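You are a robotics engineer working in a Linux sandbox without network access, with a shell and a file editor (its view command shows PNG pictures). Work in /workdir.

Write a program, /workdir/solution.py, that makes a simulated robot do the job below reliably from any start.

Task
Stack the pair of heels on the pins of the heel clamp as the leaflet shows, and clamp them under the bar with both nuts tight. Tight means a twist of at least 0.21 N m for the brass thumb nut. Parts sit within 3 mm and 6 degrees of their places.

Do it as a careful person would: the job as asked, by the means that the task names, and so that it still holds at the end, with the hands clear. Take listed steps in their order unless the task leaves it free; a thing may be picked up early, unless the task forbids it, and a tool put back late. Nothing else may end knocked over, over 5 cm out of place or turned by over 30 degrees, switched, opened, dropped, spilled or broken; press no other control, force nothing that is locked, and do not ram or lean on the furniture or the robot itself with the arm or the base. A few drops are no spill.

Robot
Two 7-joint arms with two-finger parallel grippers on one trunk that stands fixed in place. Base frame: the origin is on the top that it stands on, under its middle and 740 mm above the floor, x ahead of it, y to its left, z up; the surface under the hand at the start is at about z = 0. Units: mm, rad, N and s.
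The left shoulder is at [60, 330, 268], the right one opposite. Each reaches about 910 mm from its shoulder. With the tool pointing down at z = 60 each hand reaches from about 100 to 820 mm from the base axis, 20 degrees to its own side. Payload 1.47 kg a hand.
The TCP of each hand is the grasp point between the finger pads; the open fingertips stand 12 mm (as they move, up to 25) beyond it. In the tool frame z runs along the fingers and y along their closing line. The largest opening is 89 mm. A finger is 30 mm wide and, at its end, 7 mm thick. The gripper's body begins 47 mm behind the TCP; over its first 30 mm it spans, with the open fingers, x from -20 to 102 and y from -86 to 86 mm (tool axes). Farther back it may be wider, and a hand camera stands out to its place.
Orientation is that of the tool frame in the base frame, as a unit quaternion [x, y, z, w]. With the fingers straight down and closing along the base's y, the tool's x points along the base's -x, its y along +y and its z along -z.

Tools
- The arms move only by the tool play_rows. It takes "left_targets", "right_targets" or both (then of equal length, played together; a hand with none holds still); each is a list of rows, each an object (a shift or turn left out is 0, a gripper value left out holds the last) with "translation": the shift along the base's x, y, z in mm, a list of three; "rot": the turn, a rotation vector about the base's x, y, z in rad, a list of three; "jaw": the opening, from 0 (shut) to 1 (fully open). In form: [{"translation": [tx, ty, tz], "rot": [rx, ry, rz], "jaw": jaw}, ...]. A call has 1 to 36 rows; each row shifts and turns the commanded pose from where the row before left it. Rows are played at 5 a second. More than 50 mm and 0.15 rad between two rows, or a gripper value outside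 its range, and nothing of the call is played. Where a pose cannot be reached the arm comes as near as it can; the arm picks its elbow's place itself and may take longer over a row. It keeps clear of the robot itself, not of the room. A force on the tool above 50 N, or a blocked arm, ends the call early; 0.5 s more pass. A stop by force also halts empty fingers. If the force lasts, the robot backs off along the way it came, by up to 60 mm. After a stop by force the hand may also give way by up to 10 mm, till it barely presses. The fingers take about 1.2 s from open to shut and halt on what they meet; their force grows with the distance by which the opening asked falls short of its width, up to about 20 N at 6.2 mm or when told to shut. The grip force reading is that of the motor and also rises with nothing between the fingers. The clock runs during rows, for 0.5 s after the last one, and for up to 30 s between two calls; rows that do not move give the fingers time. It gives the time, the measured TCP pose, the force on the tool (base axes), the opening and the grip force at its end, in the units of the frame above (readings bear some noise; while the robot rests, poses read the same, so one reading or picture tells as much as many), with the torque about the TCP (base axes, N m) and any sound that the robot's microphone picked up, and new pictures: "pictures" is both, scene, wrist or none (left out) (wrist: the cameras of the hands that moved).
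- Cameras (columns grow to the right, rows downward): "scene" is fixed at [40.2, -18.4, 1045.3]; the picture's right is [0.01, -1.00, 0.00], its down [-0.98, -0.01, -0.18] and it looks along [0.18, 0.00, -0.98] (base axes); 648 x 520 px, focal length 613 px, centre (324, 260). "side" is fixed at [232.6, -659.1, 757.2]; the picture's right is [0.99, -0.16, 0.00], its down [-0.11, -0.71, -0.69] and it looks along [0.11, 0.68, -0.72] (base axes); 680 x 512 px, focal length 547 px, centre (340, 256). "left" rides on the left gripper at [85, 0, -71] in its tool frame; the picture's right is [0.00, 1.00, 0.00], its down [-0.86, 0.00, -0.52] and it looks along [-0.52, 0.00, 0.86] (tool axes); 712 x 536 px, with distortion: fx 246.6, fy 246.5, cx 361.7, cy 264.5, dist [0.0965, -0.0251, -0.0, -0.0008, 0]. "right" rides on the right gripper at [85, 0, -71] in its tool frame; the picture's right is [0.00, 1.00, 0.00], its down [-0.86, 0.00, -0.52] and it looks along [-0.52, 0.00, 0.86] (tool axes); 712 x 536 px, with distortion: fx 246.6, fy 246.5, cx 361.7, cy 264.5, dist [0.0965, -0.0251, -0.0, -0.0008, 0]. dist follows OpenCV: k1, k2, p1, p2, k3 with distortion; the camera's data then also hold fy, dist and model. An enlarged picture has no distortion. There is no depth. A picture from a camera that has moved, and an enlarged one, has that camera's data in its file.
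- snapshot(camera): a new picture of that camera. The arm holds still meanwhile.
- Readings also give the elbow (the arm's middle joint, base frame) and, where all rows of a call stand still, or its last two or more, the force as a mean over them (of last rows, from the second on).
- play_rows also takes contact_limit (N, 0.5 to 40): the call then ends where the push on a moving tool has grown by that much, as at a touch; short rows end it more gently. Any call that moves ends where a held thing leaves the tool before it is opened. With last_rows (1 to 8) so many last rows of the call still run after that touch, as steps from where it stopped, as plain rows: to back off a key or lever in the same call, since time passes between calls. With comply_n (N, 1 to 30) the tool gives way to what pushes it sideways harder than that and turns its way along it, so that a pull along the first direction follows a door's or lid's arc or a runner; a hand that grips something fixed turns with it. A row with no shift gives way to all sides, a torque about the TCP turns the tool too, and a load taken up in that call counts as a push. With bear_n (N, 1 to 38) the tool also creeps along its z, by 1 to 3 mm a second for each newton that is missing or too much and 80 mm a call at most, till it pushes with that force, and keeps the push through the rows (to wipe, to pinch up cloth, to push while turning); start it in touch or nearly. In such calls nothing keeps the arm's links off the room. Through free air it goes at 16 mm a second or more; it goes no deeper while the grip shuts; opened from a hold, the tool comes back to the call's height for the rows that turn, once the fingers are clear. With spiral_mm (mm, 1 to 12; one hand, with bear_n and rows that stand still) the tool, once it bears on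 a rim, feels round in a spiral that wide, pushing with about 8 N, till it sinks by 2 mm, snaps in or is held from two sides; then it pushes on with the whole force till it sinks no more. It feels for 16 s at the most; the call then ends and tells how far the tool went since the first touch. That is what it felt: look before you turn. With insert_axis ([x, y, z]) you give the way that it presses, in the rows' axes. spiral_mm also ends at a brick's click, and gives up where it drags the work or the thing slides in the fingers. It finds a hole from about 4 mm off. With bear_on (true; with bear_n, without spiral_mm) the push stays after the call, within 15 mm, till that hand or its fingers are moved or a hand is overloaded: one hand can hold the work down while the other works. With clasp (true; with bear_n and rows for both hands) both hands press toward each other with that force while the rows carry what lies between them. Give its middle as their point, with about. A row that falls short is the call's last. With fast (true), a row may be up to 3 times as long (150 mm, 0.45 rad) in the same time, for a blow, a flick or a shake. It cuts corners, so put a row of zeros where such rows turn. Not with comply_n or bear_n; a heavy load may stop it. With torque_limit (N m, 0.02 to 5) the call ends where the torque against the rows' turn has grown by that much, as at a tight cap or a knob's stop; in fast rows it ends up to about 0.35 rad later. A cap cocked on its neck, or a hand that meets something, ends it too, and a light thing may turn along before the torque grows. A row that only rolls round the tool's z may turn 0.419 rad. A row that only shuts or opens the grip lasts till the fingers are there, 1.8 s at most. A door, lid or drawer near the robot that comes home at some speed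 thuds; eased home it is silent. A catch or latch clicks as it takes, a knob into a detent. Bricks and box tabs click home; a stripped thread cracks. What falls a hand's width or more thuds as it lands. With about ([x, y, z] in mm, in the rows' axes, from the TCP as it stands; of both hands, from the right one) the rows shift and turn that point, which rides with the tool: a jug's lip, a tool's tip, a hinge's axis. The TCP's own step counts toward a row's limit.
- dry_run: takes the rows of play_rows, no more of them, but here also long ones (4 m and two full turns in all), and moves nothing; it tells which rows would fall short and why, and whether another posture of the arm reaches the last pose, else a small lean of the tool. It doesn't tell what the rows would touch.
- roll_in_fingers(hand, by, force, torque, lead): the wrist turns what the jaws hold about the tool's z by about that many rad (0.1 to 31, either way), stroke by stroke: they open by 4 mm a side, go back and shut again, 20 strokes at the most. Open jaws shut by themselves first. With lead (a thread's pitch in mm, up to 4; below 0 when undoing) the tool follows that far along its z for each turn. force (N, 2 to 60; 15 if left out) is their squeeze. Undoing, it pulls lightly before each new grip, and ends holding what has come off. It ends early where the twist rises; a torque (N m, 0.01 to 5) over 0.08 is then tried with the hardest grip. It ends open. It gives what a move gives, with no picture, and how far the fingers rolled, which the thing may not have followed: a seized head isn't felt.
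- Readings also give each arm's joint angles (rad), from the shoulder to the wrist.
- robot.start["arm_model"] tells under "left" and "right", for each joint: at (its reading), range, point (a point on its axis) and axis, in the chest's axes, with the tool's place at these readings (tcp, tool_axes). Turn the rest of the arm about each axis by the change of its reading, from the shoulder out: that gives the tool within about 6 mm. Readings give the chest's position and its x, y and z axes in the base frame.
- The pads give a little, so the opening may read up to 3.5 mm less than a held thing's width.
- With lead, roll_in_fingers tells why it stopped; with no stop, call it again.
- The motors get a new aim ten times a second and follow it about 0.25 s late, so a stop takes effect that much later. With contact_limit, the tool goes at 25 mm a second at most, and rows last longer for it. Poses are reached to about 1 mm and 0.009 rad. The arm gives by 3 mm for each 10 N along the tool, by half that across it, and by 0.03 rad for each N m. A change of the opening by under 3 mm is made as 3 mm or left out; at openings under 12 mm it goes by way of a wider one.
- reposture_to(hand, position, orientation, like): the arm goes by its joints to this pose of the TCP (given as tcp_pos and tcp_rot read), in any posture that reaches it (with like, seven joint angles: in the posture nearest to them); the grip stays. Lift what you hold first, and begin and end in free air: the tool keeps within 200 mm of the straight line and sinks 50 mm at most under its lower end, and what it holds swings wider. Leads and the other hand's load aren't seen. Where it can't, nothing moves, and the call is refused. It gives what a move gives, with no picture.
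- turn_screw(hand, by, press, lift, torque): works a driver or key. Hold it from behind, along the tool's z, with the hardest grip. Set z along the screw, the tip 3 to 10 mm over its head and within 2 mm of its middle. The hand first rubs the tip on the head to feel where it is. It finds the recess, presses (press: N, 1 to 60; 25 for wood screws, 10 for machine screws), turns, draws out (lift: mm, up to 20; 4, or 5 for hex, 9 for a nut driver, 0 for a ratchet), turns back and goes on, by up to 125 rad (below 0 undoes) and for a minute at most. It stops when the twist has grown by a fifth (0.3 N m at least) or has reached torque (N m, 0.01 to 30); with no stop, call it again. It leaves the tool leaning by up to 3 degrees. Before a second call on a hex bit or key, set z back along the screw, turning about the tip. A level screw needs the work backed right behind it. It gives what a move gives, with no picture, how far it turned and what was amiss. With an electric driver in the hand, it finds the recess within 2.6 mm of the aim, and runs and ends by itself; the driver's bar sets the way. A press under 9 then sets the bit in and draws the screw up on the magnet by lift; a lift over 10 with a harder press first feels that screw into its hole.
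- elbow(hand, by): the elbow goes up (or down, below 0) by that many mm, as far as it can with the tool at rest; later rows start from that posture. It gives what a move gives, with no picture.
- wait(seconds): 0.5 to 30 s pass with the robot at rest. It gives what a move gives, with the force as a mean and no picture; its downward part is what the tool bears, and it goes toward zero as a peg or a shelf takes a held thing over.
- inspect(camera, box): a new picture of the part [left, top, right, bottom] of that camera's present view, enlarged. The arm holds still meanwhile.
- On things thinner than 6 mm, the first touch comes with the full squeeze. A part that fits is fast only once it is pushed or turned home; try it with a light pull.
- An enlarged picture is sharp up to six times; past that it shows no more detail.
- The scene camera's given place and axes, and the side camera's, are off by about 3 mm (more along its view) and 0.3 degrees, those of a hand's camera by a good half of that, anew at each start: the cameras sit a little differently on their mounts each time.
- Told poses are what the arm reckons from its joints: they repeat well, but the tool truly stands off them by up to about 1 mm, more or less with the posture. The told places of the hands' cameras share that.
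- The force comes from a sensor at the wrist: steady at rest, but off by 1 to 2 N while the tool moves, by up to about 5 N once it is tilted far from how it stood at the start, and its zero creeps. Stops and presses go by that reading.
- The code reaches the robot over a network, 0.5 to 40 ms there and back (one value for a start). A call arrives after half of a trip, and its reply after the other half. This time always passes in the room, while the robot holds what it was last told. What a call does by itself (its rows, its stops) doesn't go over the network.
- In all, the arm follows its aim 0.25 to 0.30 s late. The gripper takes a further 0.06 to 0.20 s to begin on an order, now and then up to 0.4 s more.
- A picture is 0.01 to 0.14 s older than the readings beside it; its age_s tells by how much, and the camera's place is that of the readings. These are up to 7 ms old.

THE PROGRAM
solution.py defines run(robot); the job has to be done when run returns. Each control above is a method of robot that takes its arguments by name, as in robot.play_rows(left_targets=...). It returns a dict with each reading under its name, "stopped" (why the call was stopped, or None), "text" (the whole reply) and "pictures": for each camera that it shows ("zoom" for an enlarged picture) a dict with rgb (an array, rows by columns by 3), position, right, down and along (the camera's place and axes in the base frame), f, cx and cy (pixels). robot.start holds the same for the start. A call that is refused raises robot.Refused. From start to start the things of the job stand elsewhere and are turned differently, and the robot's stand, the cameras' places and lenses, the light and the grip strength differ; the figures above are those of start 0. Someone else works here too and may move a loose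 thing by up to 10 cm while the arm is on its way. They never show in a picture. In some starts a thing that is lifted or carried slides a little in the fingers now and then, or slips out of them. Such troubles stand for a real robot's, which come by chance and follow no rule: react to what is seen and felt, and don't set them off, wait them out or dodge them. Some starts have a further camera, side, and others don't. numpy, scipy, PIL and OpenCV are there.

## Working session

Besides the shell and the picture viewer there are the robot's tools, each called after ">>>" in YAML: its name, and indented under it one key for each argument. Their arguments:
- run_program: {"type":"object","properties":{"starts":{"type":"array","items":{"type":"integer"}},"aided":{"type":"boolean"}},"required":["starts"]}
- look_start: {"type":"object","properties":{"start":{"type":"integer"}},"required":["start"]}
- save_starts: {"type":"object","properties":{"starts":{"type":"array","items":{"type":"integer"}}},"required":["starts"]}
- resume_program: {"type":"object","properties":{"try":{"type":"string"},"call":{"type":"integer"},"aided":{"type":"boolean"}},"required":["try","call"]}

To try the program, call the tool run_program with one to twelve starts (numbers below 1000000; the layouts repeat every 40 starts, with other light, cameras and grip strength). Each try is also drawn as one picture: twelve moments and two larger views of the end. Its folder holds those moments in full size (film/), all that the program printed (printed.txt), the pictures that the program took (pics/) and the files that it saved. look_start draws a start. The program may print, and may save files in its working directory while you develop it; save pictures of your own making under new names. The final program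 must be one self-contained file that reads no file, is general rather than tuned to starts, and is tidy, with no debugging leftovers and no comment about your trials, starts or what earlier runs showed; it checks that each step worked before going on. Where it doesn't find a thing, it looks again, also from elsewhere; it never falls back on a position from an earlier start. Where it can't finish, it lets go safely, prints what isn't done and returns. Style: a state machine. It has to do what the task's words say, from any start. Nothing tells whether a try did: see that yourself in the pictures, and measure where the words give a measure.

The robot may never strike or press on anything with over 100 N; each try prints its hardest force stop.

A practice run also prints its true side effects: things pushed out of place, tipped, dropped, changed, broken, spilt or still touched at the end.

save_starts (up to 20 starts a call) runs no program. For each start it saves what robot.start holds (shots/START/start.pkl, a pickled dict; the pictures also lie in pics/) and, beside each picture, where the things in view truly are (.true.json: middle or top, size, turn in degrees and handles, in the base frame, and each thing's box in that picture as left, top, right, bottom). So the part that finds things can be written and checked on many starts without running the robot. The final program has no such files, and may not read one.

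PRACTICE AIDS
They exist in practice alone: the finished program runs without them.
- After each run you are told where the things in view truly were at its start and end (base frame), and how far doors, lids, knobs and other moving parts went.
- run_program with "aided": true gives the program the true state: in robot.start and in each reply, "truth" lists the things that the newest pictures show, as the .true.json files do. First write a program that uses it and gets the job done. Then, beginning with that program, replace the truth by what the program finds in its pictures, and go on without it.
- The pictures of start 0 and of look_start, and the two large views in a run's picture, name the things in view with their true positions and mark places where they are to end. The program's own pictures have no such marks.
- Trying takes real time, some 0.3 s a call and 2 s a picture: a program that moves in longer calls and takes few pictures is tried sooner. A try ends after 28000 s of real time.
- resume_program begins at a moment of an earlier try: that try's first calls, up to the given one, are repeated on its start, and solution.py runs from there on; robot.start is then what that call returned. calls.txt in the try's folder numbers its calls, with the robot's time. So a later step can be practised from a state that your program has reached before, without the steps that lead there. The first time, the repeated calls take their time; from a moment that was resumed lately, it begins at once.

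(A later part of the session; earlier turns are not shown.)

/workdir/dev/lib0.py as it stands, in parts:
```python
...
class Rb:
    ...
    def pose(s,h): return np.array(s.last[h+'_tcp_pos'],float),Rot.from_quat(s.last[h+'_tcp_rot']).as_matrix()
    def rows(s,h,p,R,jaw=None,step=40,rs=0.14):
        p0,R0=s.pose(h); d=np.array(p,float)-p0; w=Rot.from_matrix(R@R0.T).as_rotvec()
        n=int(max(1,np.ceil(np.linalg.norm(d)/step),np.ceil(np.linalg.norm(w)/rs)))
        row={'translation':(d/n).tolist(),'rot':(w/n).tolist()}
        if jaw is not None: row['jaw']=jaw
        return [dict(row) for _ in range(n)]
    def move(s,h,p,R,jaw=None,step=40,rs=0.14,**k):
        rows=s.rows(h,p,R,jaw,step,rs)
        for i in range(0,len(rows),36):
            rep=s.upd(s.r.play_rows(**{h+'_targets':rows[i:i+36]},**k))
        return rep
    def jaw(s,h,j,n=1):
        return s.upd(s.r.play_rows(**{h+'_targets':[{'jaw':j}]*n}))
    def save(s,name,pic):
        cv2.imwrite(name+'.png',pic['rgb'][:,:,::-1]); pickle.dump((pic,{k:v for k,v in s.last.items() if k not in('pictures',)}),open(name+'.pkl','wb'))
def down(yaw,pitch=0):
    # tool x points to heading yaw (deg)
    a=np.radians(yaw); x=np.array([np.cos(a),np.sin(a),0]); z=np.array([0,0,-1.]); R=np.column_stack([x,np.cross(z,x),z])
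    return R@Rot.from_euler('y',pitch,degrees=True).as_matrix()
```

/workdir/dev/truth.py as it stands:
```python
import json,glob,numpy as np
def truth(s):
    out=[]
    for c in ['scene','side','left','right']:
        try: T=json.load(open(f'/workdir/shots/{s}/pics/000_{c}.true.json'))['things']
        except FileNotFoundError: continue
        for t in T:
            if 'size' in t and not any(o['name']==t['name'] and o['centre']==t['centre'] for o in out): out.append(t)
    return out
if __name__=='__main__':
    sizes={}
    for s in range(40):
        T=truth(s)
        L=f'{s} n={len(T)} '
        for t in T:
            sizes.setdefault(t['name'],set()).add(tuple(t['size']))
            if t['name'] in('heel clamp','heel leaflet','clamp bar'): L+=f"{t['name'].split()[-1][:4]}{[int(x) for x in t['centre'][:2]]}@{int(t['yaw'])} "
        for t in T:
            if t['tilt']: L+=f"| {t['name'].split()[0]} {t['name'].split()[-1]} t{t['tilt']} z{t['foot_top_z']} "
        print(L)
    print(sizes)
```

```bash
cd /workdir; ls runs/003_start0 runs/003_start0/*/; cut -c1-700 runs/003_start0/printed.txt | grep -v "^left_" | head -120; cat runs/003_start0/calls.txt | cut -c1-200
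```

```text
runs/003_start0:
calls.txt
cl0.pkl
cl0.png
cl1.pkl
cl1.png
cl2.pkl
cl2.png
cl3.pkl
cl3.png
cl4.pkl
cl4.png
film
film.png
leaf0.pkl
leaf0.png
leaf1.pkl
leaf1.png
leaf2.pkl
leaf2.png
pics
printed.txt
solution.py

runs/003_start0/film/:
00_0s.png
01_0s.png
02_0s.png
03_0s.png
04_0s.png
05_0s.png
06_4s.png
07_4s.png
08_4s.png
09_4s.png
10_4s.png
11_4s.png

runs/003_start0/pics/:
000_left.json
000_left.png
000_right.json
000_right.png
000_scene.json
000_scene.png
000_side.json
000_side.png
002_right.json
002_right.png
004_right.json
004_right.png
005_zoom.json
005_zoom.png
007_right.json
007_right.png
008_zoom.json
008_zoom.png
009_zoom.json
009_zoom.png
010_zoom.json
010_zoom.png
011_zoom.json
011_zoom.png
['Refused', 'start']
time_s: 1.3
right_tcp_pos: [400.7, 0.2, 299.8]
right_tcp_rot: [-0.001, 0.985, -0.001, 0.173]
right_wrist_force: [-0.3, 0.0, -0.4]
right_torque: [0.0, -0.06, 0.0]
right_opening: 88.8
right_finger_force: 0.1
right_joint angles: [0.707, -0.19, 0.161, 2.119, -0.279, 1.002, -2.15]
right_elbow: [51.0, -327.1, 566.0]
right joints allow a turn about the tool's z of: [6.109, -0.873]
chest position: [0.1, 0.2, 268.2]
chest axes: [[1.0, 0.0, 0.0], [0.0, 1.0, 0.0], [0.0, 0.0, 1.0]]
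taken dict_keys(['stopped', 'text', 'taken', 'truth', 'pictures'])
time_s: 2.3
right_tcp_pos: [329.2, 0.3, 270.4]
right_tcp_rot: [0.0, 0.965, 0.001, 0.261]
right_wrist_force: [-0.6, 0.4, -0.8]
right_torque: [-0.04, -0.13, -0.03]
right_opening: 88.8
right_finger_force: 0.1
right_joint angles: [0.738, -0.38, 0.312, 2.405, -0.447, 0.871, -1.845]
right_elbow: [3.1, -360.0, 559.1]
right joints allow a turn about the tool's z of: [5.934, -1.222]
chest position: [0.1, 0.2, 268.2]
chest axes: [[1.0, 0.0, 0.0], [0.0, 1.0, 0.0], [0.0, 0.0, 1.0]]
1.85 times; it has an f, cx and cy of its own dict_keys(['stopped', 'text', '1.85 times; it has an f, cx and cy of its own', 'truth', 'pictures']) {'position': array([ 2.196e+02, -2.000e-01,  2.883e+02]), 'right': array([-6.e-04,  1.e+00,  2.e-03]), 'down': array([ 0.4757, -0.0016,  0.8797]), 'along': array([ 0.8797,  0.0014, -0.4757]), 'f': 456.5, 'cx': 358.4, 'cy': 294.1, 'age_s': 0.043, 'rgb': (539, 712, 3)}
time_s: 4.0
right_tcp_pos: [220.4, 6.3, 119.4]
right_tcp_rot: [0.122, 0.993, 0.001, 0.001]
right_wrist_force: [-0.2, -0.1, 0.2]
right_torque: [-0.01, -0.03, -0.01]
right_opening: 88.8
right_finger_force: 0.0
right_joint angles: [0.862, -0.159, 0.265, 2.55, 0.059, 0.744, -1.815]
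right_elbow: [52.0, -318.0, 564.9]
right joints allow a turn about the tool's z of: [5.585, -1.222]
chest position: [0.1, 0.2, 268.2]
chest axes: [[1.0, 0.0, 0.0], [0.0, 1.0, 0.0], [0.0, 0.0, 1.0]]
{'position': array([137.2,  26.8, 189.9]), 'right': array([0.2427, 0.9701, 0.0033]), 'down': array([ 0.8283, -0.209 ,  0.5198]), 'along': array([ 0.5049, -0.1234, -0.8544]), 'f': 569.4, 'cx': 358.9, 'cy': 409.8, 'age_s': 0.019, 'rgb': (539, 712, 3)}
{'position': array([137.1,  26.8, 190. ]), 'right': array([0.2422, 0.9702, 0.0037]), 'down': array([ 0.8284, -0.2088,  0.5198]), 'along': array([ 0.5051, -0.1228, -0.8544]), 'f': 1356.7, 'cx': 419.4, 'cy': 618.2, 'age_s': 0.013, 'rgb': (539, 712, 3)}
{'position': array([137.1,  26.8, 190.1]), 'right': array([0.242 , 0.9703, 0.0038]), 'down': array([ 0.8285, -0.2086,  0.5197]), 'along': array([ 0.505 , -0.1225, -0.8543]), 'f': 263.8, 'cx': 361.2, 'cy': 265.5, 'age_s': 0.029, 'rgb': (539, 712, 3)}
{'position': array([  40.2,  -18.4, 1045.3]), 'right': array([ 0.0088, -1.    ,  0.    ]), 'down': array([-0.9827, -0.0086, -0.1849]), 'along': array([ 0.1849,  0.0016, -0.9828]), 'f': 2205.3, 'cx': 374.4, 'cy': 188.0, 'age_s': 0.042, 'rgb': (520, 648, 3)}
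{'stopped': None, 'text': "right hand would fall short: row 1, 2 (row 1: the arm would meet the robot's body; short by 60.0 mm and 0.0 rad; no clear posture reaches the last pose from here)", 'right hand would fall short': "row 1, 2 (row 1: the arm would meet the robot's body; short by 60.0 mm and 0.0 rad; no clear posture reaches the last pose from here)", 'truth': [{'name': 'heel clamp', 'centre': [199.0, 7.0, 32.0], 'size': [250.0, 90.0, 65.0], 'yaw': 76.0, 'tilt': 0, 'foot_top_z': [0.0, 65.0]}, {'name': 'wide heel lift', 'centre': [196.0, 196.0, 12.0], 'size': [58.0, 55.0, 8.0], 'yaw': -83.0, 'tilt': 0, 'foot_top_z': [8.0, 16.0]}, {'name': 'wide heel lift', 'centre': [409.0, 297.0, 12.0]
[{'name': 'heel clamp', 'centre': [199.0, 7.0, 32.0], 'size': [250.0, 90.0, 65.0], 'yaw': 76.0, 'tilt': 0, 'foot_top_z': [0.0, 65.0]}, {'name': 'wide heel lift', 'centre': [196.0, 196.0, 12.0], 'size': [58.0, 55.0, 8.0], 'yaw': -83.0, 'tilt': 0, 'foot_top_z': [8.0, 16.0]}, {'name': 'wide heel lift', 'centre': [409.0, 297.0, 12.0], 'size': [58.0, 55.0, 8.0], 'yaw': 88.0, 'tilt': 0, 'foot_top_z': [8.0, 16.0]}, {'name': 'medium heel lift', 'centre': [374.0, 204.0, 12.0], 'size': [52.0, 52.0, 8.0], 'yaw': -19.0, 'tilt': 0, 'foot_top_z': [8.0, 16.0]}, {'name': 'medium heel lift', 'centre': [284.0, 342.0, 12.0], 'size': [52.0, 52.0, 8.0], 'yaw': -93.0, 'tilt': 0, 'foot_top_z': [8.0, 16.0]}, {'name
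1 1.3 s play_rows
2 1.3 s snapshot
3 2.3 s play_rows
4 2.3 s snapshot
5 2.4 s inspect
6 4.0 s play_rows
7 4.0 s snapshot
8 4.0 s inspect
9 4.1 s inspect
10 4.1 s inspect
11 4.2 s inspect
12 4.3 s dry_run
```

```bash
cd /workdir; python3 -c "
import cv2,numpy as np
d='runs/003_start0/'
a=[cv2.imread(d+n+'.png') for n in ['leaf1','leaf2','cl0','cl1']]
a=[cv2.resize(x,(712,536)) for x in a]
a[0]=a[0][::-1,::-1];a[1]=a[1][::-1,::-1]
cv2.imwrite('view/a.png',np.vstack([np.hstack(a[:2]),np.hstack(a[2:])]))"
```

```text
(no output)
```

View /workdir/view/a.png

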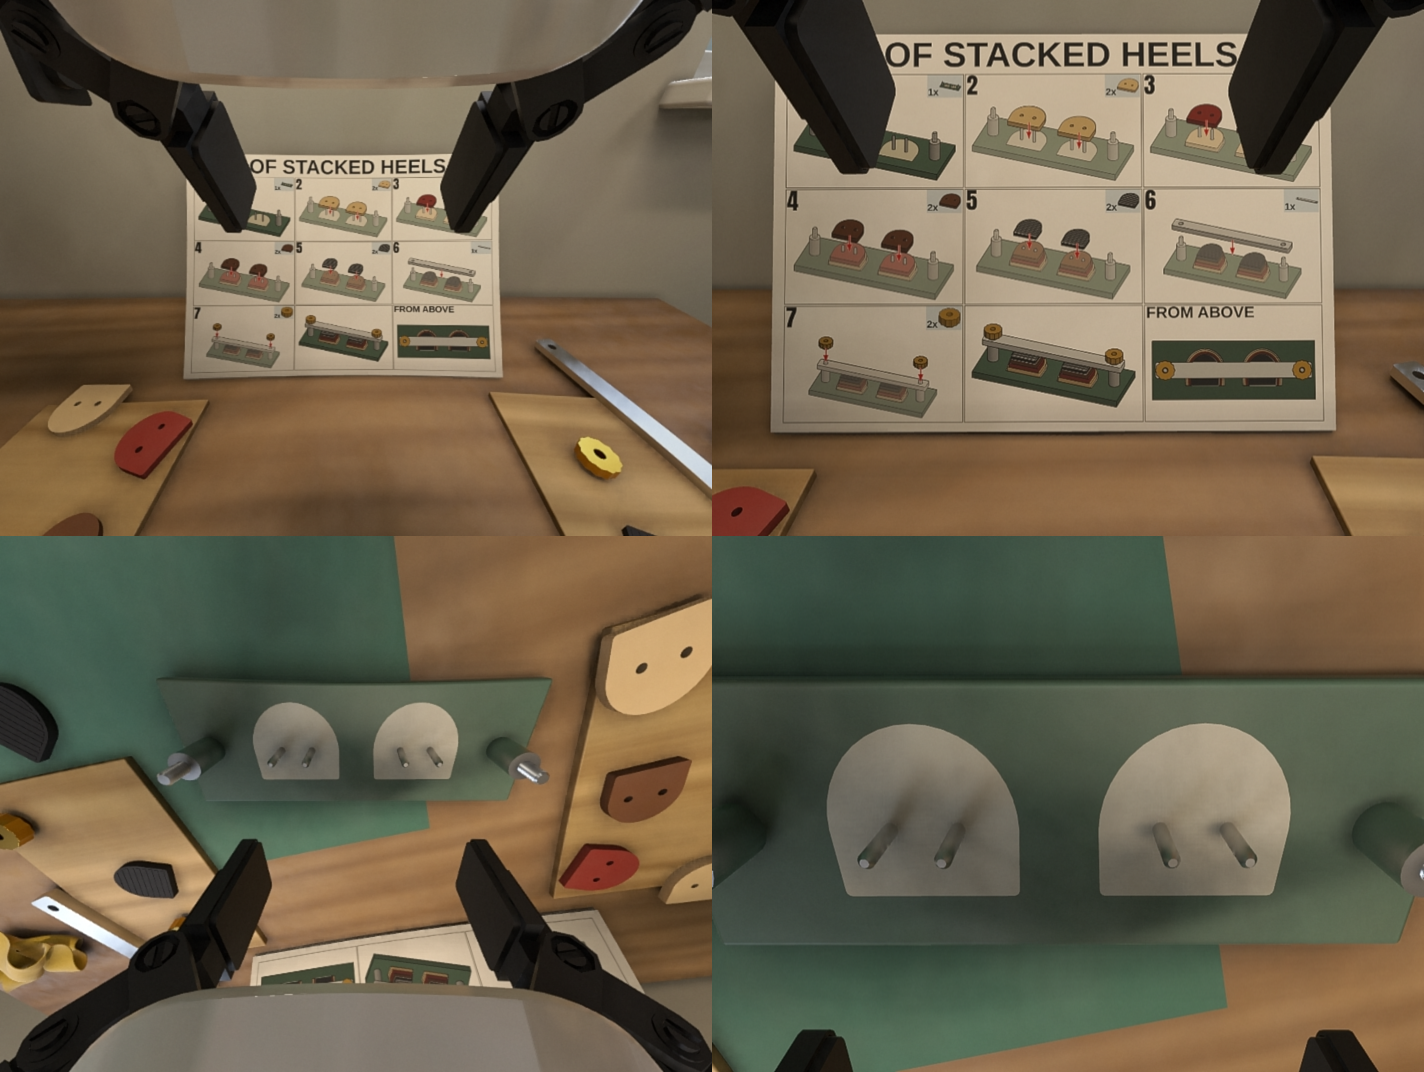

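```bash
cd /workdir; cat >> dev/lib0.py <<'E'
def project(pic,P):
    d=np.asarray(P,float)-pic['position']; x=d@pic['right'];y=d@pic['down'];z=d@pic['along']; x=x/z;y=y/z
    if 'dist' in pic:
        k1,k2,p1,p2,k3=pic['dist']; r=x*x+y*y; g=1+k1*r+k2*r*r+k3*r**3
        x,y=x*g+2*p1*x*y+p2*(r+2*x*x),y*g+p1*(r+2*y*y)+2*p2*x*y
    return np.stack([pic['cx']+pic['f']*x,pic['cy']+pic.get('fy',pic['f'])*y],-1)
def rect(pic,c,yaw,w,h,res,z=None):
    a=np.radians(yaw);u=np.array([np.cos(a),np.sin(a),0]);v=np.array([-u[1],u[0],0])
    X,Y=np.meshgrid((np.arange(int(w/res))+.5)*res-w/2,h/2-(np.arange(int(h/res))+.5)*res)
    P=np.array(c,float)+X[...,None]*u+Y[...,None]*v
    uv=(project(pic,P)-0.5).astype(np.float32)
    return cv2.remap(pic['rgb'],uv[...,0],uv[...,1],cv2.INTER_CUBIC)
def zoom(b,h,P,rad,name):
    pic=b.r.snapshot(camera=h)['pictures'][h]
    uv=project(pic,np.array(P)+rad*np.array([[1,0,0],[-1,0,0],[0,1,0],[0,-1,0],[0,0,.5],[0,0,-.5]]))
    lo=uv.min(0);hi=uv.max(0)
    z=b.r.inspect(camera=h,box=[int(max(lo[0],0)),int(max(lo[1],0)),int(min(hi[0],712)),int(min(hi[1],536))])['pictures']['zoom']; b.save(name,z); b.save(name+'_w',pic)
E
cat dev/lib0.py > solution.py; cat >> solution.py <<'E'
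def run(robot):
    b=Rb(robot)
    T=robot.start['truth']
    b.move('right',[400,0,300],down(180,-20))
    b.move('right',[400,0,260],down(180,-20))
    for i,P in enumerate([(490,-125,50),(490,10,50),(490,140,50),(540,10,110),(540,140,110),(540,-125,110)]):
        zoom(b,'right',P,65,f'leaf{i}')
    b.move('right',[330,-100,260],down(180))
    for i,t in enumerate(T):
        if 'board' in t['name'] or 'leaf' in t['name'] or 'size' not in t: continue
        c=np.array(t['centre'])
        h='left' if c[1]>100 else 'right'
        p,R=b.pose(h)
        if t['name']=='heel clamp':
            for k,(dx,dy,z) in enumerate([(90,0,130),(0,0,130),(70,-70,110),(70,70,110)]):
                b.move(h,[c[0]+dx,c[1]+dy,z],down(180)); zoom(b,h,c,130 if k<2 else 70,f'clamp{k}')
                for sgn in(1,-1):
                    zoom(b,h,c+sgn*105*np.array([np.cos(np.radians(76)),np.sin(np.radians(76)),0])+[0,0,20],30,f'stud{k}_{sgn}')
                    zoom(b,h,c+sgn*38*np.array([np.cos(np.radians(76)),np.sin(np.radians(76)),0])+[0,0,-10],42,f'pins{k}_{sgn}')
            continue
        b.move(h,[p[0],p[1],150],R)
        b.move(h,[min(c[0]+60,400),c[1],150],down(180))
        b.move(h,[min(c[0]+60,400),c[1],80 if 'bar' not in t['name'] else 130],down(180))
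        zoom(b,h,c,max(t['size'])*0.7,f'part{i}')
        print(i,t,b.pose(h)[0])
E
```

```text
(no output)
```

>>> run_program:
  starts: [0]
  aided: true

```text
start 0: the program crashed; ended at 11 s after 57 calls; force stops 0; side effects: none; picture: runs/004_start0/film.png
truly, at the start (base frame, mm): heel clamp middle [199.0, 7.0, 32.0], turned 76.0 degrees; wide heel lift middle [196.0, 196.0, 12.0], turned -83.0 degrees; wide heel lift middle [409.0, 297.0, 12.0], turned 88.0 degrees; medium heel lift middle [374.0, 204.0, 12.0], turned -19.0 degrees; medium heel lift middle [284.0, 342.0, 12.0], turned -93.0 degrees; narrow heel lift middle [292.0, 214.0, 12.0], turned -87.0 degrees; narrow heel lift middle [204.0, 306.0, 12.0], turned -83.0 degrees; rubber heel tip middle [127.0, -218.0, 4.0], turned 34.0 degrees; rubber heel tip middle [281.0, -229.0, 12.0], turned 156.0 degrees; clamp bar middle [391.0, -309.0, 13.0], turned 11.0 degrees; brass thumb nut middle [355.0, -230.0, 17.0], turned -6.0 degrees; brass thumb nut middle [198.0, -284.0, 17.0], turned 56.0 degrees; heel leaflet middle [546.0, 9.0, 133.0], turned -90.0 degrees; lift board middle [293.0, 260.0, 4.0], turned -90.0 degrees; clamp parts board middle [295.0, -243.0, 4.0], turned -92.0 degrees
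truly, at the end (base frame, mm): heel clamp middle [199.0, 7.0, 32.0], turned 76.0 degrees; wide heel lift middle [196.0, 196.0, 12.0], turned -83.0 degrees; wide heel lift middle [409.0, 297.0, 12.0], turned 88.0 degrees; medium heel lift middle [374.0, 204.0, 12.0], turned -19.0 degrees; medium heel lift middle [284.0, 342.0, 12.0], turned -93.0 degrees; narrow heel lift middle [292.0, 214.0, 12.0], turned -87.0 degrees; narrow heel lift middle [204.0, 306.0, 12.0], turned -83.0 degrees; rubber heel tip middle [127.0, -218.0, 4.0], turned 34.0 degrees; rubber heel tip middle [281.0, -229.0, 12.0], turned 156.0 degrees; clamp bar middle [391.0, -309.0, 13.0], turned 11.0 degrees; brass thumb nut middle [355.0, -230.0, 17.0], turned -6.0 degrees; brass thumb nut middle [198.0, -284.0, 17.0], turned 56.0 degrees; lift board middle [293.0, 260.0, 4.0], turned -90.0 degrees; heel leaflet middle [546.0, 9.0, 133.0], turned -90.0 degrees; clamp parts board middle [295.0, -243.0, 4.0], turned -92.0 degrees
Traceback (most recent call last):
  File "solution.py", line 63, in run
    zoom(b,h,c+sgn*105*np.array([np.cos(np.radians(76)),np.sin(np.radians(76)),0])+[0,0,20],30,f'stud{k}_{sgn}')
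    ~~~~^^^^^^^^^^^^^^^^^^^^^^^^^^^^^^^^^^^^^^^^^^^^^^^^^^^^^^^^^^^^^^^^^^^^^^^^^^^^^^^^^^^^^^^^^^^^^^^^^^^^^^^^
  File "solution.py", line 45, in zoom
    z=b.r.inspect(camera=h,box=[int(max(lo[0],0)),int(max(lo[1],0)),int(min(hi[0],712)),int(min(hi[1],536))])['pictures']['zoom']; b.save(name,z); b.save(name+'_w',pic)
      ~~~~~~~~~~~^^^^^^^^^^^^^^^^^^^^^^^^^^^^^^^^^^^^^^^^^^^^^^^^^^^^^^^^^^^^^^^^^^^^^^^^^^^^^^^^^^^^^^^^^^^^
Refused: -3 is not a number from 0 to 712
```

```bash
cd /workdir; sed -i 's/    lo=uv.min(0);hi=uv.max(0)/    lo=np.clip(uv.min(0),0,[680,500]);hi=np.clip(uv.max(0),30,[712,536])/' dev/lib0.py solution.py
```

```text
(no output)
```

>>> run_program:
  starts: [0]
  aided: true

```text
start 0: the program ran to its end; ended at 51 s after 114 calls; force stops 1, the hardest at 50 N; side effects: none; picture: runs/005_start0/film.png
truly, at the start (base frame, mm): heel clamp middle [199.0, 7.0, 32.0], turned 76.0 degrees; wide heel lift middle [196.0, 196.0, 12.0], turned -83.0 degrees; wide heel lift middle [409.0, 297.0, 12.0], turned 88.0 degrees; medium heel lift middle [374.0, 204.0, 12.0], turned -19.0 degrees; medium heel lift middle [284.0, 342.0, 12.0], turned -93.0 degrees; narrow heel lift middle [292.0, 214.0, 12.0], turned -87.0 degrees; narrow heel lift middle [204.0, 306.0, 12.0], turned -83.0 degrees; rubber heel tip middle [127.0, -218.0, 4.0], turned 34.0 degrees; rubber heel tip middle [281.0, -229.0, 12.0], turned 156.0 degrees; clamp bar middle [391.0, -309.0, 13.0], turned 11.0 degrees; brass thumb nut middle [355.0, -230.0, 17.0], turned -6.0 degrees; brass thumb nut middle [198.0, -284.0, 17.0], turned 56.0 degrees; heel leaflet middle [546.0, 9.0, 133.0], turned -90.0 degrees; lift board middle [293.0, 260.0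, 4.0], turned -90.0 degrees; clamp parts board middle [295.0, -243.0, 4.0], turned -92.0 degrees
truly, at the end (base frame, mm): heel clamp middle [199.0, 7.0, 32.0], turned 76.0 degrees; wide heel lift middle [196.0, 196.0, 12.0], turned -83.0 degrees; wide heel lift middle [409.0, 297.0, 12.0], turned 88.0 degrees; medium heel lift middle [374.0, 204.0, 12.0], turned -19.0 degrees; medium heel lift middle [284.0, 342.0, 12.0], turned -93.0 degrees; narrow heel lift middle [292.0, 214.0, 12.0], turned -87.0 degrees; narrow heel lift middle [204.0, 306.0, 12.0], turned -83.0 degrees; rubber heel tip middle [127.0, -218.0, 4.0], turned 34.0 degrees; rubber heel tip middle [281.0, -229.0, 12.0], turned 156.0 degrees; clamp bar middle [391.0, -309.0, 13.0], turned 11.0 degrees; brass thumb nut middle [338.0, -268.0, 17.0], turned -2.0 degrees; brass thumb nut middle [198.0, -284.0, 17.0], turned 56.0 degrees; lift board middle [293.0, 260.0, 4.0], turned -90.0 degrees; clamp parts board middle [295.0, -243.0, 4.0], turned -92.0 degrees; yellow cloth middle [356.0, -479.0, 16.0], its own corners [[312.0, -483.0, 19.0], [338.0, -594.0, 1.0], [311.0, -431.0, 11.0], [391.0, -408.0, 5.0]], 23% lying open; heel leaflet middle [546.0, 9.0, 133.0], turned -90.0 degrees
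1 {'name': 'wide heel lift', 'centre': [196.0, 196.0, 12.0], 'size': [58.0, 55.0, 8.0], 'yaw': -83.0, 'tilt': 0, 'foot_top_z': [8.0, 16.0]} [265.4 193.1 108.2]
2 {'name': 'wide heel lift', 'centre': [409.0, 297.0, 12.0], 'size': [58.0, 55.0, 8.0], 'yaw': 88.0, 'tilt': 0, 'foot_top_z': [8.0, 16.0]} [399.9 296.8  80.8]
3 {'name': 'medium heel lift', 'centre': [374.0, 204.0, 12.0], 'size': [52.0, 52.0, 8.0], 'yaw': -19.0, 'tilt': 0, 'foot_top_z': [8.0, 16.0]} [400.5 204.5  79.8]
4 {'name': 'medium heel lift', 'centre': [284.0, 342.0, 12.0], 'size': [52.0, 52.0, 8.0], 'yaw': -93.0, 'tilt': 0, 'foot_top_z': [8.0, 16.0]} [343.7 342.4  81. ]
5 {'name': 'narrow heel lift', 'centre': [292.0, 214.0, 12.0], 'size': [48.0, 50.0, 8.0], 'yaw': -87.0, 'tilt': 0, 'foot_top_z': [8.0, 16.0]} [351.6 214.3  80.2]
6 {'name': 'narrow heel lift', 'centre': [204.0, 306.0, 12.0], 'size': [48.0, 50.0, 8.0], 'yaw': -83.0, 'tilt': 0, 'foot_top_z': [8.0, 16.0]} [263.6 306.3  79.6]
7 {'name': 'rubber heel tip', 'centre': [127.0, -218.0, 4.0], 'size': [44.0, 48.0, 8.0], 'yaw': 34.0, 'tilt': 0, 'foot_top_z': [0.0, 8.0]} [ 187.2 -218.2   80.7]
8 {'name': 'rubber heel tip', 'centre': [281.0, -229.0, 12.0], 'size': [44.0, 48.0, 8.0], 'yaw': 156.0, 'tilt': 0, 'foot_top_z': [8.0, 16.0]} [ 340.3 -229.3   80.5]
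9 {'name': 'clamp bar', 'centre': [391.0, -309.0, 13.0], 'size': [240.0, 24.0, 10.0], 'yaw': 11.0, 'tilt': 0, 'foot_top_z': [8.0, 18.0]} [ 399.9 -307.7  129.3]
10 {'name': 'brass thumb nut', 'centre': [355.0, -230.0, 17.0], 'size': [30.0, 30.0, 17.0], 'yaw': -6.0, 'tilt': 0, 'foot_top_z': [8.0, 25.0]} [ 399.4 -230.1   81. ]
11 {'name': 'brass thumb nut', 'centre': [198.0, -284.0, 17.0], 'size': [30.0, 30.0, 17.0], 'yaw': 56.0, 'tilt': 0, 'foot_top_z': [8.0, 25.0]} [ 258.1 -284.3   79.9]
```

```bash
cd /workdir; grep -v "snapshot\|inspect" runs/005_start0/calls.txt | head -40 | tr '\n' ';'; cat > dev/v1.py <<'E'
import sys;sys.path.insert(0,'dev')
from lib0 import *
from truth import truth
T=truth(0); d='runs/005_start0/'
ims=[]
for i in [1,2,3,4,5,6,7,8,10,11]:
    t=T[i]; pic,_=pickle.load(open(d+f'part{i}.pkl','rb'))
    c=t['centre'][:2]+[t['foot_top_z'][1]]
    im=rect(pic,c,t['yaw'],70,70,0.2)[:,:,::-1].copy()
    for k in range(-30,31,10):
        cv2.line(im,(175+k*5,0),(175+k*5,8),(0,255,0));cv2.line(im,(0,175+k*5),(8,175+k*5),(0,255,0))
    cv2.putText(im,f"{i} {t['name']}",(10,340),0,.5,(0,255,0),1)
    ims.append(im)
ims+=[ims[0]*0]*2
cv2.imwrite('view/a.png',np.vstack([np.hstack(ims[i*4:i*4+4]) for i in range(3)]))
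a=[cv2.imread(d+f'leaf{i}.png')[::-1,::-1] for i in range(6)]
a=[cv2.resize(x,(600,454)) for x in a]
cv2.imwrite('view/b.png',np.vstack([np.hstack(a[:3]),np.hstack(a[3:])]))
E
python3 dev/v1.py
```

```text
1 1.5 s play_rows;2 2.5 s play_rows;15 4.5 s play_rows;16 6.0 s play_rows;27 7.8 s play_rows;38 9.5 s play_rows;49 11.5 s play_rows;60 13.7 s play_rows;61 15.1 s play_rows;62 16.2 s play_rows;65 17.3 s play_rows;66 19.0 s play_rows;67 19.9 s play_rows;70 21.0 s play_rows;71 22.2 s play_rows;72 23.1 s play_rows;75 24.2 s play_rows;76 25.6 s play_rows;77 26.6 s play_rows;80 27.6 s play_rows;81 29.0 s play_rows;82 30.0 s play_rows;85 31.0 s play_rows;86 32.6 s play_rows;87 33.6 s play_rows;90 34.6 s play_rows;91 36.8 s play_rows;92 38.2 s play_rows;95 39.3 s play_rows;96 40.6 s play_rows;97 41.6 s play_rows;100 42.7 s play_rows;101 44.0 s play_rows;102 44.8 s play_rows;105 45.7 s play_rows;106 46.6 s play_rows;107 47.6 s play_rows;110 48.6 s play_rows;111 50.0 s play_rows;112 51.0 s play_rows;
```

View /workdir/view/a.png

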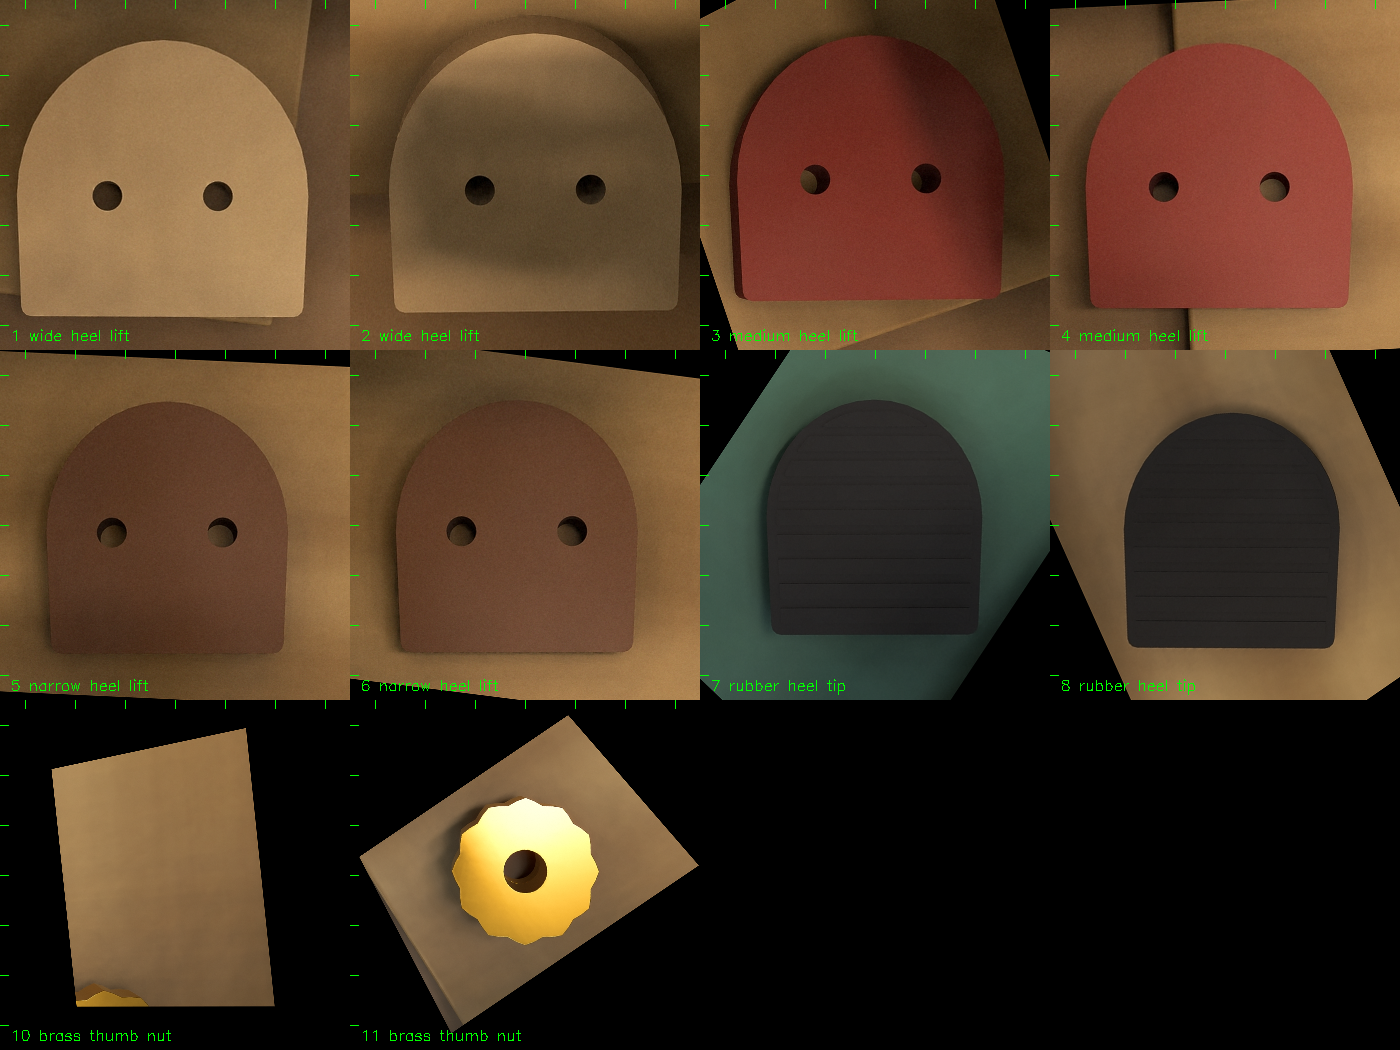

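View /workdir/view/b.png

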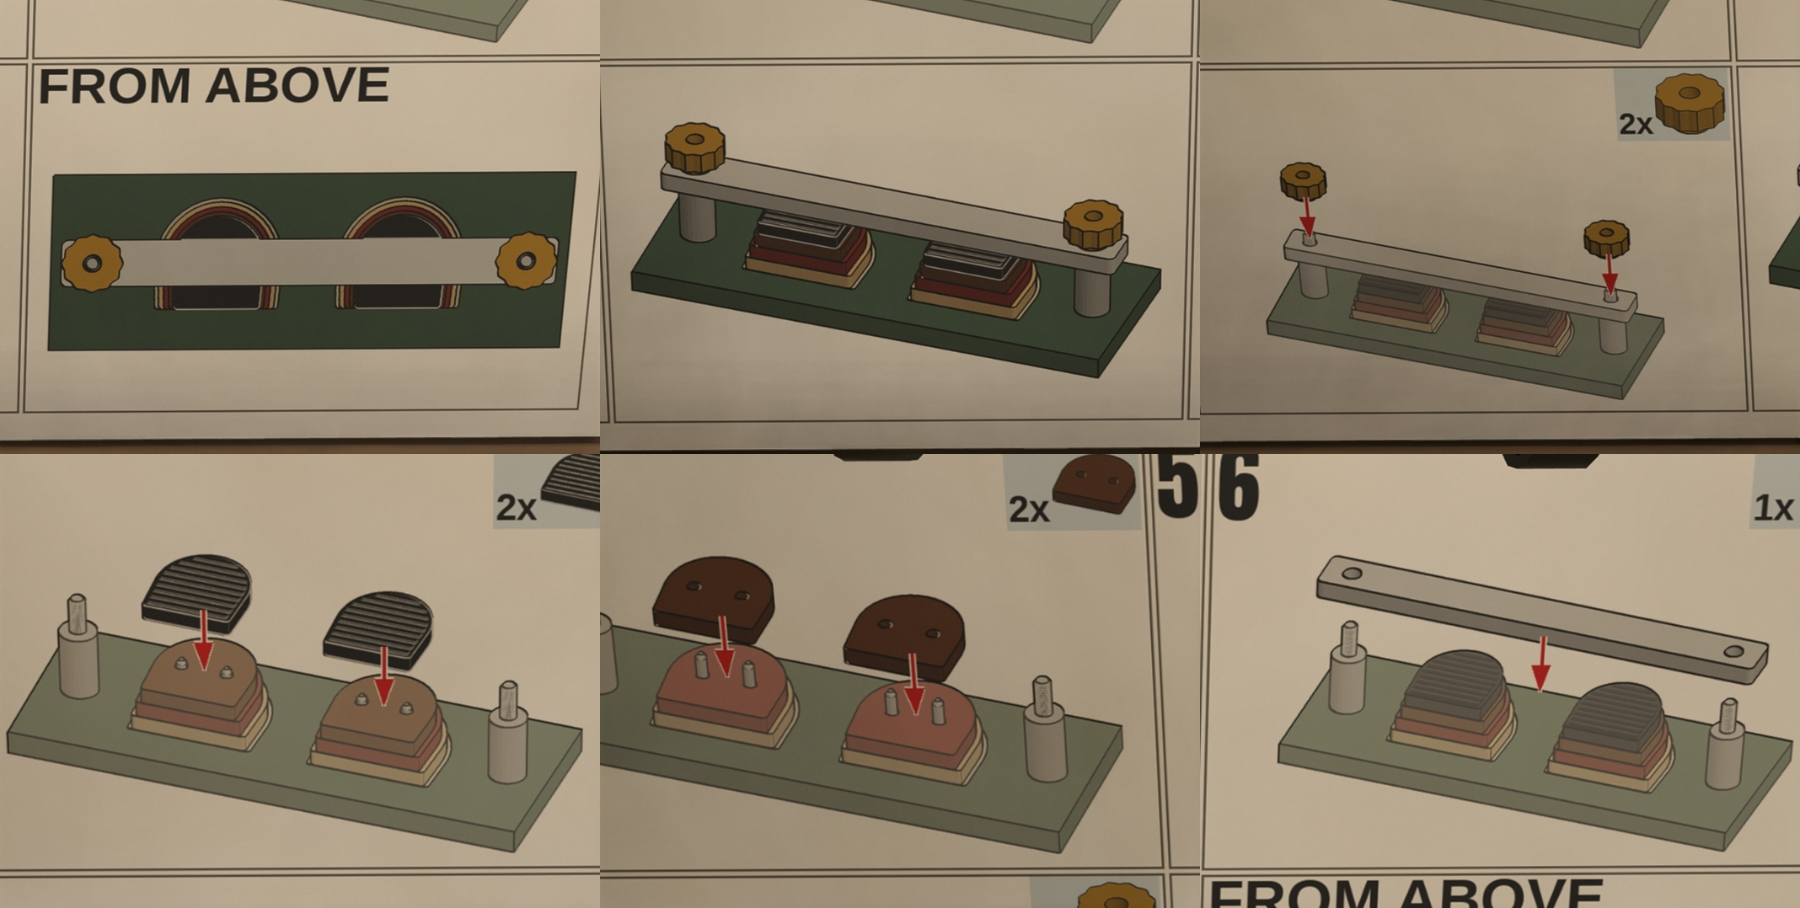

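```bash
cd /workdir; cat > dev/v2.py <<'E'
import sys;sys.path.insert(0,'dev')
from lib0 import *
d='runs/005_start0/'
n=['stud1_1','stud1_-1','pins1_1','pins1_-1','stud2_1','pins0_1']
a=[cv2.resize(cv2.imread(d+x+'.png'),(500,378)) for x in n]
top=np.vstack([np.hstack(a[:3]),np.hstack(a[3:])])
pic,_=pickle.load(open(d+'clamp0.pkl','rb'))
im=rect(pic,[199,7,12],76,300,110,0.2)[:,:,::-1].copy()
for k in range(-150,151,10):
    cv2.line(im,(750+k*5,0),(750+k*5,8+8*(k%50==0)),(0,255,0))
for k in range(-50,51,10):cv2.line(im,(0,275+k*5),(8,275+k*5),(0,255,0))
cv2.imwrite('view/a.png',np.vstack([top,im]))
E
python3 dev/v2.py
```

```text
(no output)
```

View /workdir/view/a.png

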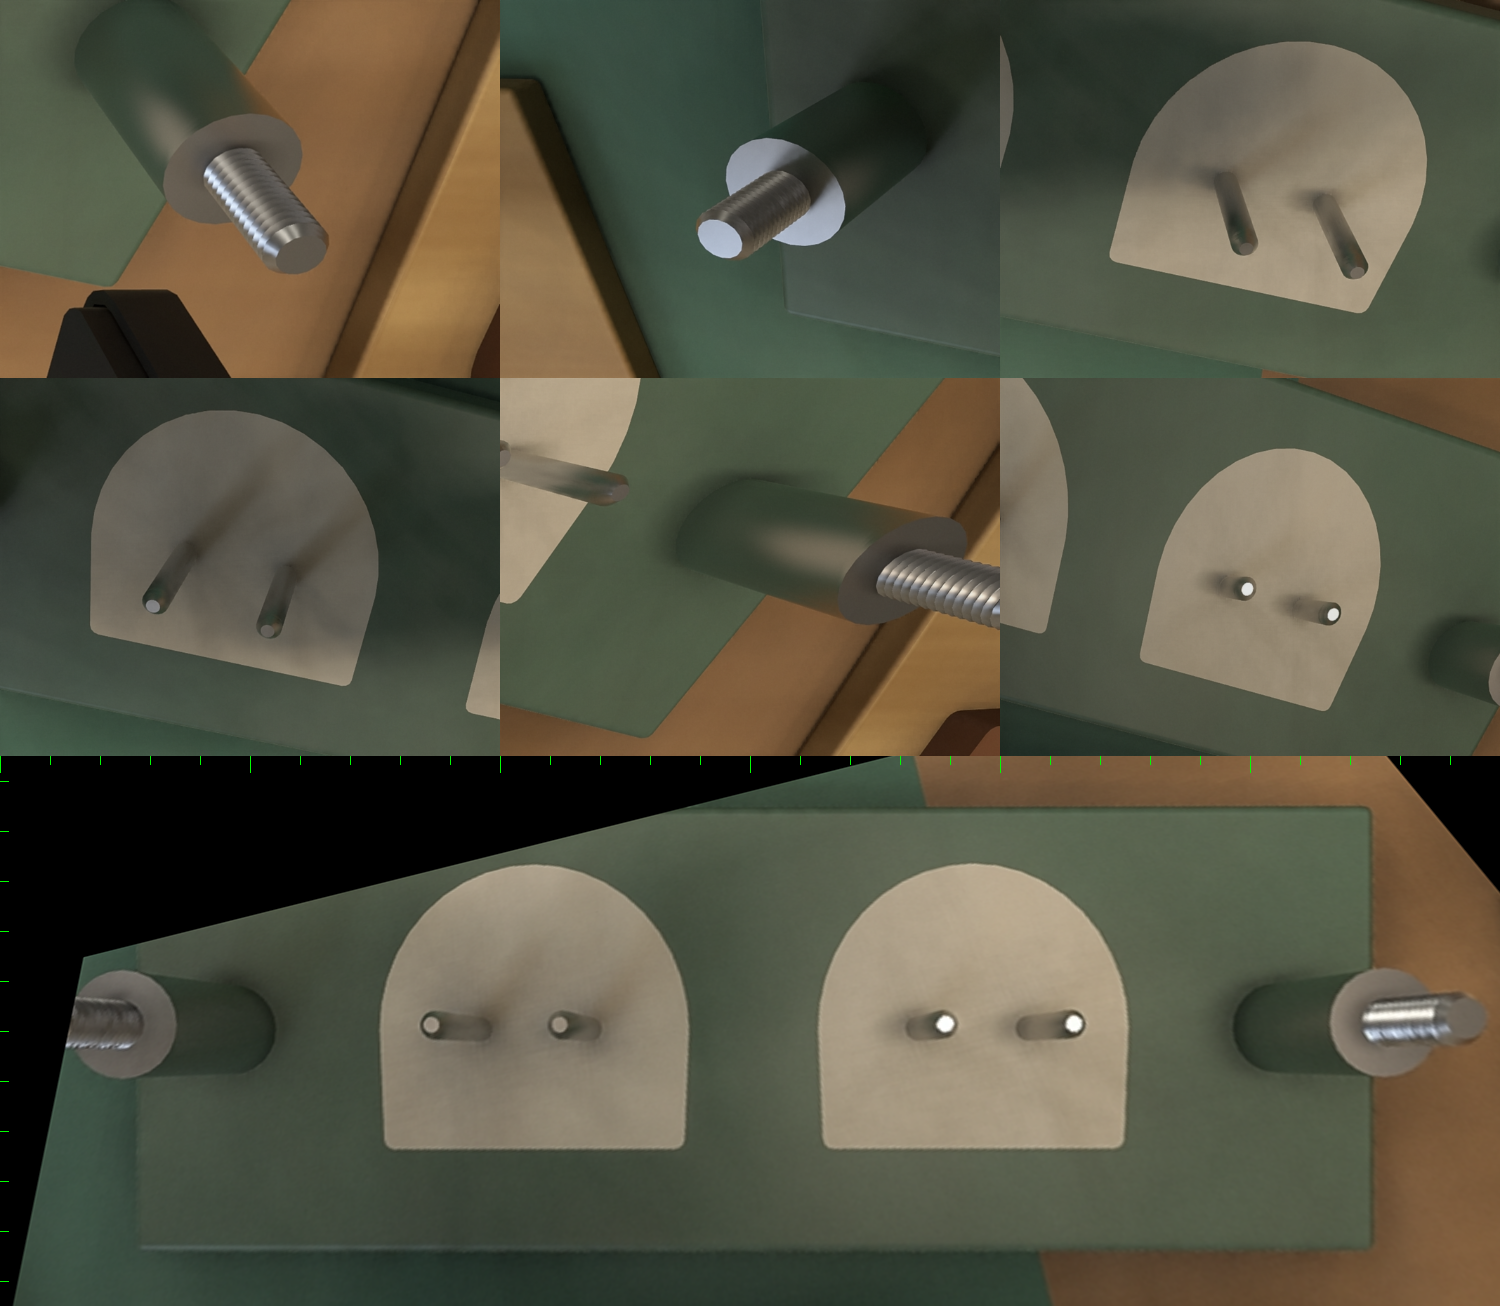

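```bash
cd /workdir; cat dev/lib0.py > solution.py; cat >> solution.py <<'E'
import time
def dry(b,h,poses):
    p0,R0=b.pose(h); rows=[]
    for p,R in poses:
        rows.append({'translation':(np.array(p)-p0).tolist(),'rot':Rot.from_matrix(R@R0.T).as_rotvec().tolist()}); p0,R0=np.array(p,float),R
    return b.r.dry_run(**{h+'_targets':rows})['text']
def run(robot):
    b=Rb(robot); f=open('log.txt','w')
    def P(*a): print(*a,file=f,flush=True)
    t=time.time()
    b.move('left',[330,50,300],down(180))
    b.move('right',[250,-650,300],down(140))
    b.move('right',[380,-330,200],down(180))
    P('moves',time.time()-t); t=time.time()
    for j in (1,.7,.55,.33,0):
        b.jaw('right',j); b.jaw('right',j,2)
        b.save(f'fing{j}',robot.inspect(camera='right',box=[200,250,524,480])['pictures']['zoom'])
        P(j,b.last['right_opening'],b.last['right_finger_force'])
    P('pics',time.time()-t); t=time.time()
    b.jaw('right',.6)
    b.move('left',[380,-30,230],down(90,-50))
    b.save('grip0',robot.snapshot(camera='left')['pictures']['left'])
    b.move('right',[380,-330,200],down(90))
    b.save('grip1',robot.snapshot(camera='left')['pictures']['left'])
    b.move('left',[330,0,250],down(40,-50))
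    b.save('base0',robot.snapshot(camera='left')['pictures']['left'])
    b.save('side0',robot.snapshot(camera='side')['pictures']['side'])
    b.move('left',[330,100,300],down(130))
    b.move('left',[330,400,300],down(180))
    b.move('right',[380,-330,200],down(180))
    t=time.time()
    for r in (260,230,200,170,140,110):
        for yaw in (0,90,180,270):
            way=[([380,-330,200],down(180+(yaw-180)/2)),([380,-330,150],down(yaw)),([60+r,-330,150],down(yaw)),([60+r,-330,35],down(yaw))]
            P('R',r,yaw,dry(b,'right',way))
    P('dry',time.time()-t); t=time.time()
    b.move('right',[250,-600,300],down(140))
    b.move('right',[68,-730,300],down(90))
    P(b.last['text'])
    b.move('left',[330,0,200],down(140))
    for az in (0,45,90):
      for r in (170,140,110,90):
        for dy in (0,90,180,270):
            x,y=60+r*np.cos(np.radians(az)),-330+r*np.sin(np.radians(az)); yaw=(az+dy+60)%360-60
            way=[([330,0,200],down((140+yaw)/2)),([330,-100,150],down(yaw)),([x,y,150],down(yaw)),([x,y,35],down(yaw))]
            P('L',az,r,dy,dry(b,'left',way))
    P('dry',time.time()-t); t=time.time()
E
```

```text
(no output)
```

>>> run_program:
  starts: [2]

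```text
start 2: the program ran to its end; ended at 43 s after 104 calls; force stops 0; side effects: pressed on wally- with the arm or base; picture: runs/006_start2/film.png
truly, at the start (base frame, mm): heel clamp middle [286.0, -352.0, 32.0], turned -11.0 degrees; wide heel lift middle [165.0, -227.0, 4.0], turned -23.0 degrees; wide heel lift middle [388.0, -60.0, 12.0], turned -88.0 degrees; medium heel lift middle [386.0, -152.0, 12.0], turned -96.0 degrees; medium heel lift middle [299.0, -59.0, 12.0], turned -99.0 degrees; narrow heel lift middle [296.0, -150.0, 12.0], turned -88.0 degrees; narrow heel lift middle [209.0, -57.0, 12.0], turned -84.0 degrees; rubber heel tip middle [68.0, -576.0, 4.0], turned 176.0 degrees; rubber heel tip middle [274.0, -562.0, 12.0], turned -95.0 degrees; clamp bar middle [297.0, -644.0, 13.0], turned 0.0 degrees; brass thumb nut middle [348.0, -515.0, 9.0], turned 21.0 degrees; brass thumb nut middle [421.0, -601.0, 17.0], turned -173.0 degrees; lift board middle [298.0, -105.0, 4.0], turned -91.0 degrees; heel leaflet middle [548.0, -292.0, 133.0], turned -89.0 degrees; clamp parts board middle [296.0, -599.0, 4.0], turned -90.0 degrees; yellow cloth middle [357.0, -829.0, 16.0], its own corners [[312.0, -833.0, 19.0], [338.0, -944.0, 1.0], [311.0, -781.0, 11.0], [391.0, -758.0, 5.0]], 23% lying open
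truly, at the end (base frame, mm): heel clamp middle [286.0, -352.0, 32.0], turned -11.0 degrees; wide heel lift middle [165.0, -227.0, 4.0], turned -23.0 degrees; wide heel lift middle [388.0, -60.0, 12.0], turned -88.0 degrees; medium heel lift middle [386.0, -152.0, 12.0], turned -96.0 degrees; medium heel lift middle [299.0, -59.0, 12.0], turned -99.0 degrees; narrow heel lift middle [296.0, -150.0, 12.0], turned -88.0 degrees; narrow heel lift middle [209.0, -57.0, 12.0], turned -84.0 degrees; rubber heel tip middle [68.0, -576.0, 4.0], turned 176.0 degrees; rubber heel tip middle [274.0, -562.0, 12.0], turned -95.0 degrees; clamp bar middle [297.0, -644.0, 13.0], turned 0.0 degrees; brass thumb nut middle [348.0, -515.0, 9.0], turned 21.0 degrees; brass thumb nut middle [421.0, -601.0, 17.0], turned -173.0 degrees; lift board middle [298.0, -105.0, 4.0], turned -91.0 degrees; heel leaflet middle [548.0, -292.0, 133.0], turned -89.0 degrees; clamp parts board middle [296.0, -599.0, 4.0], turned -90.0 degrees; yellow cloth middle [357.0, -829.0, 16.0], its own corners [[312.0, -833.0, 19.0], [338.0, -944.0, 1.0], [311.0, -781.0, 11.0], [391.0, -758.0, 5.0]], 23% lying open
```

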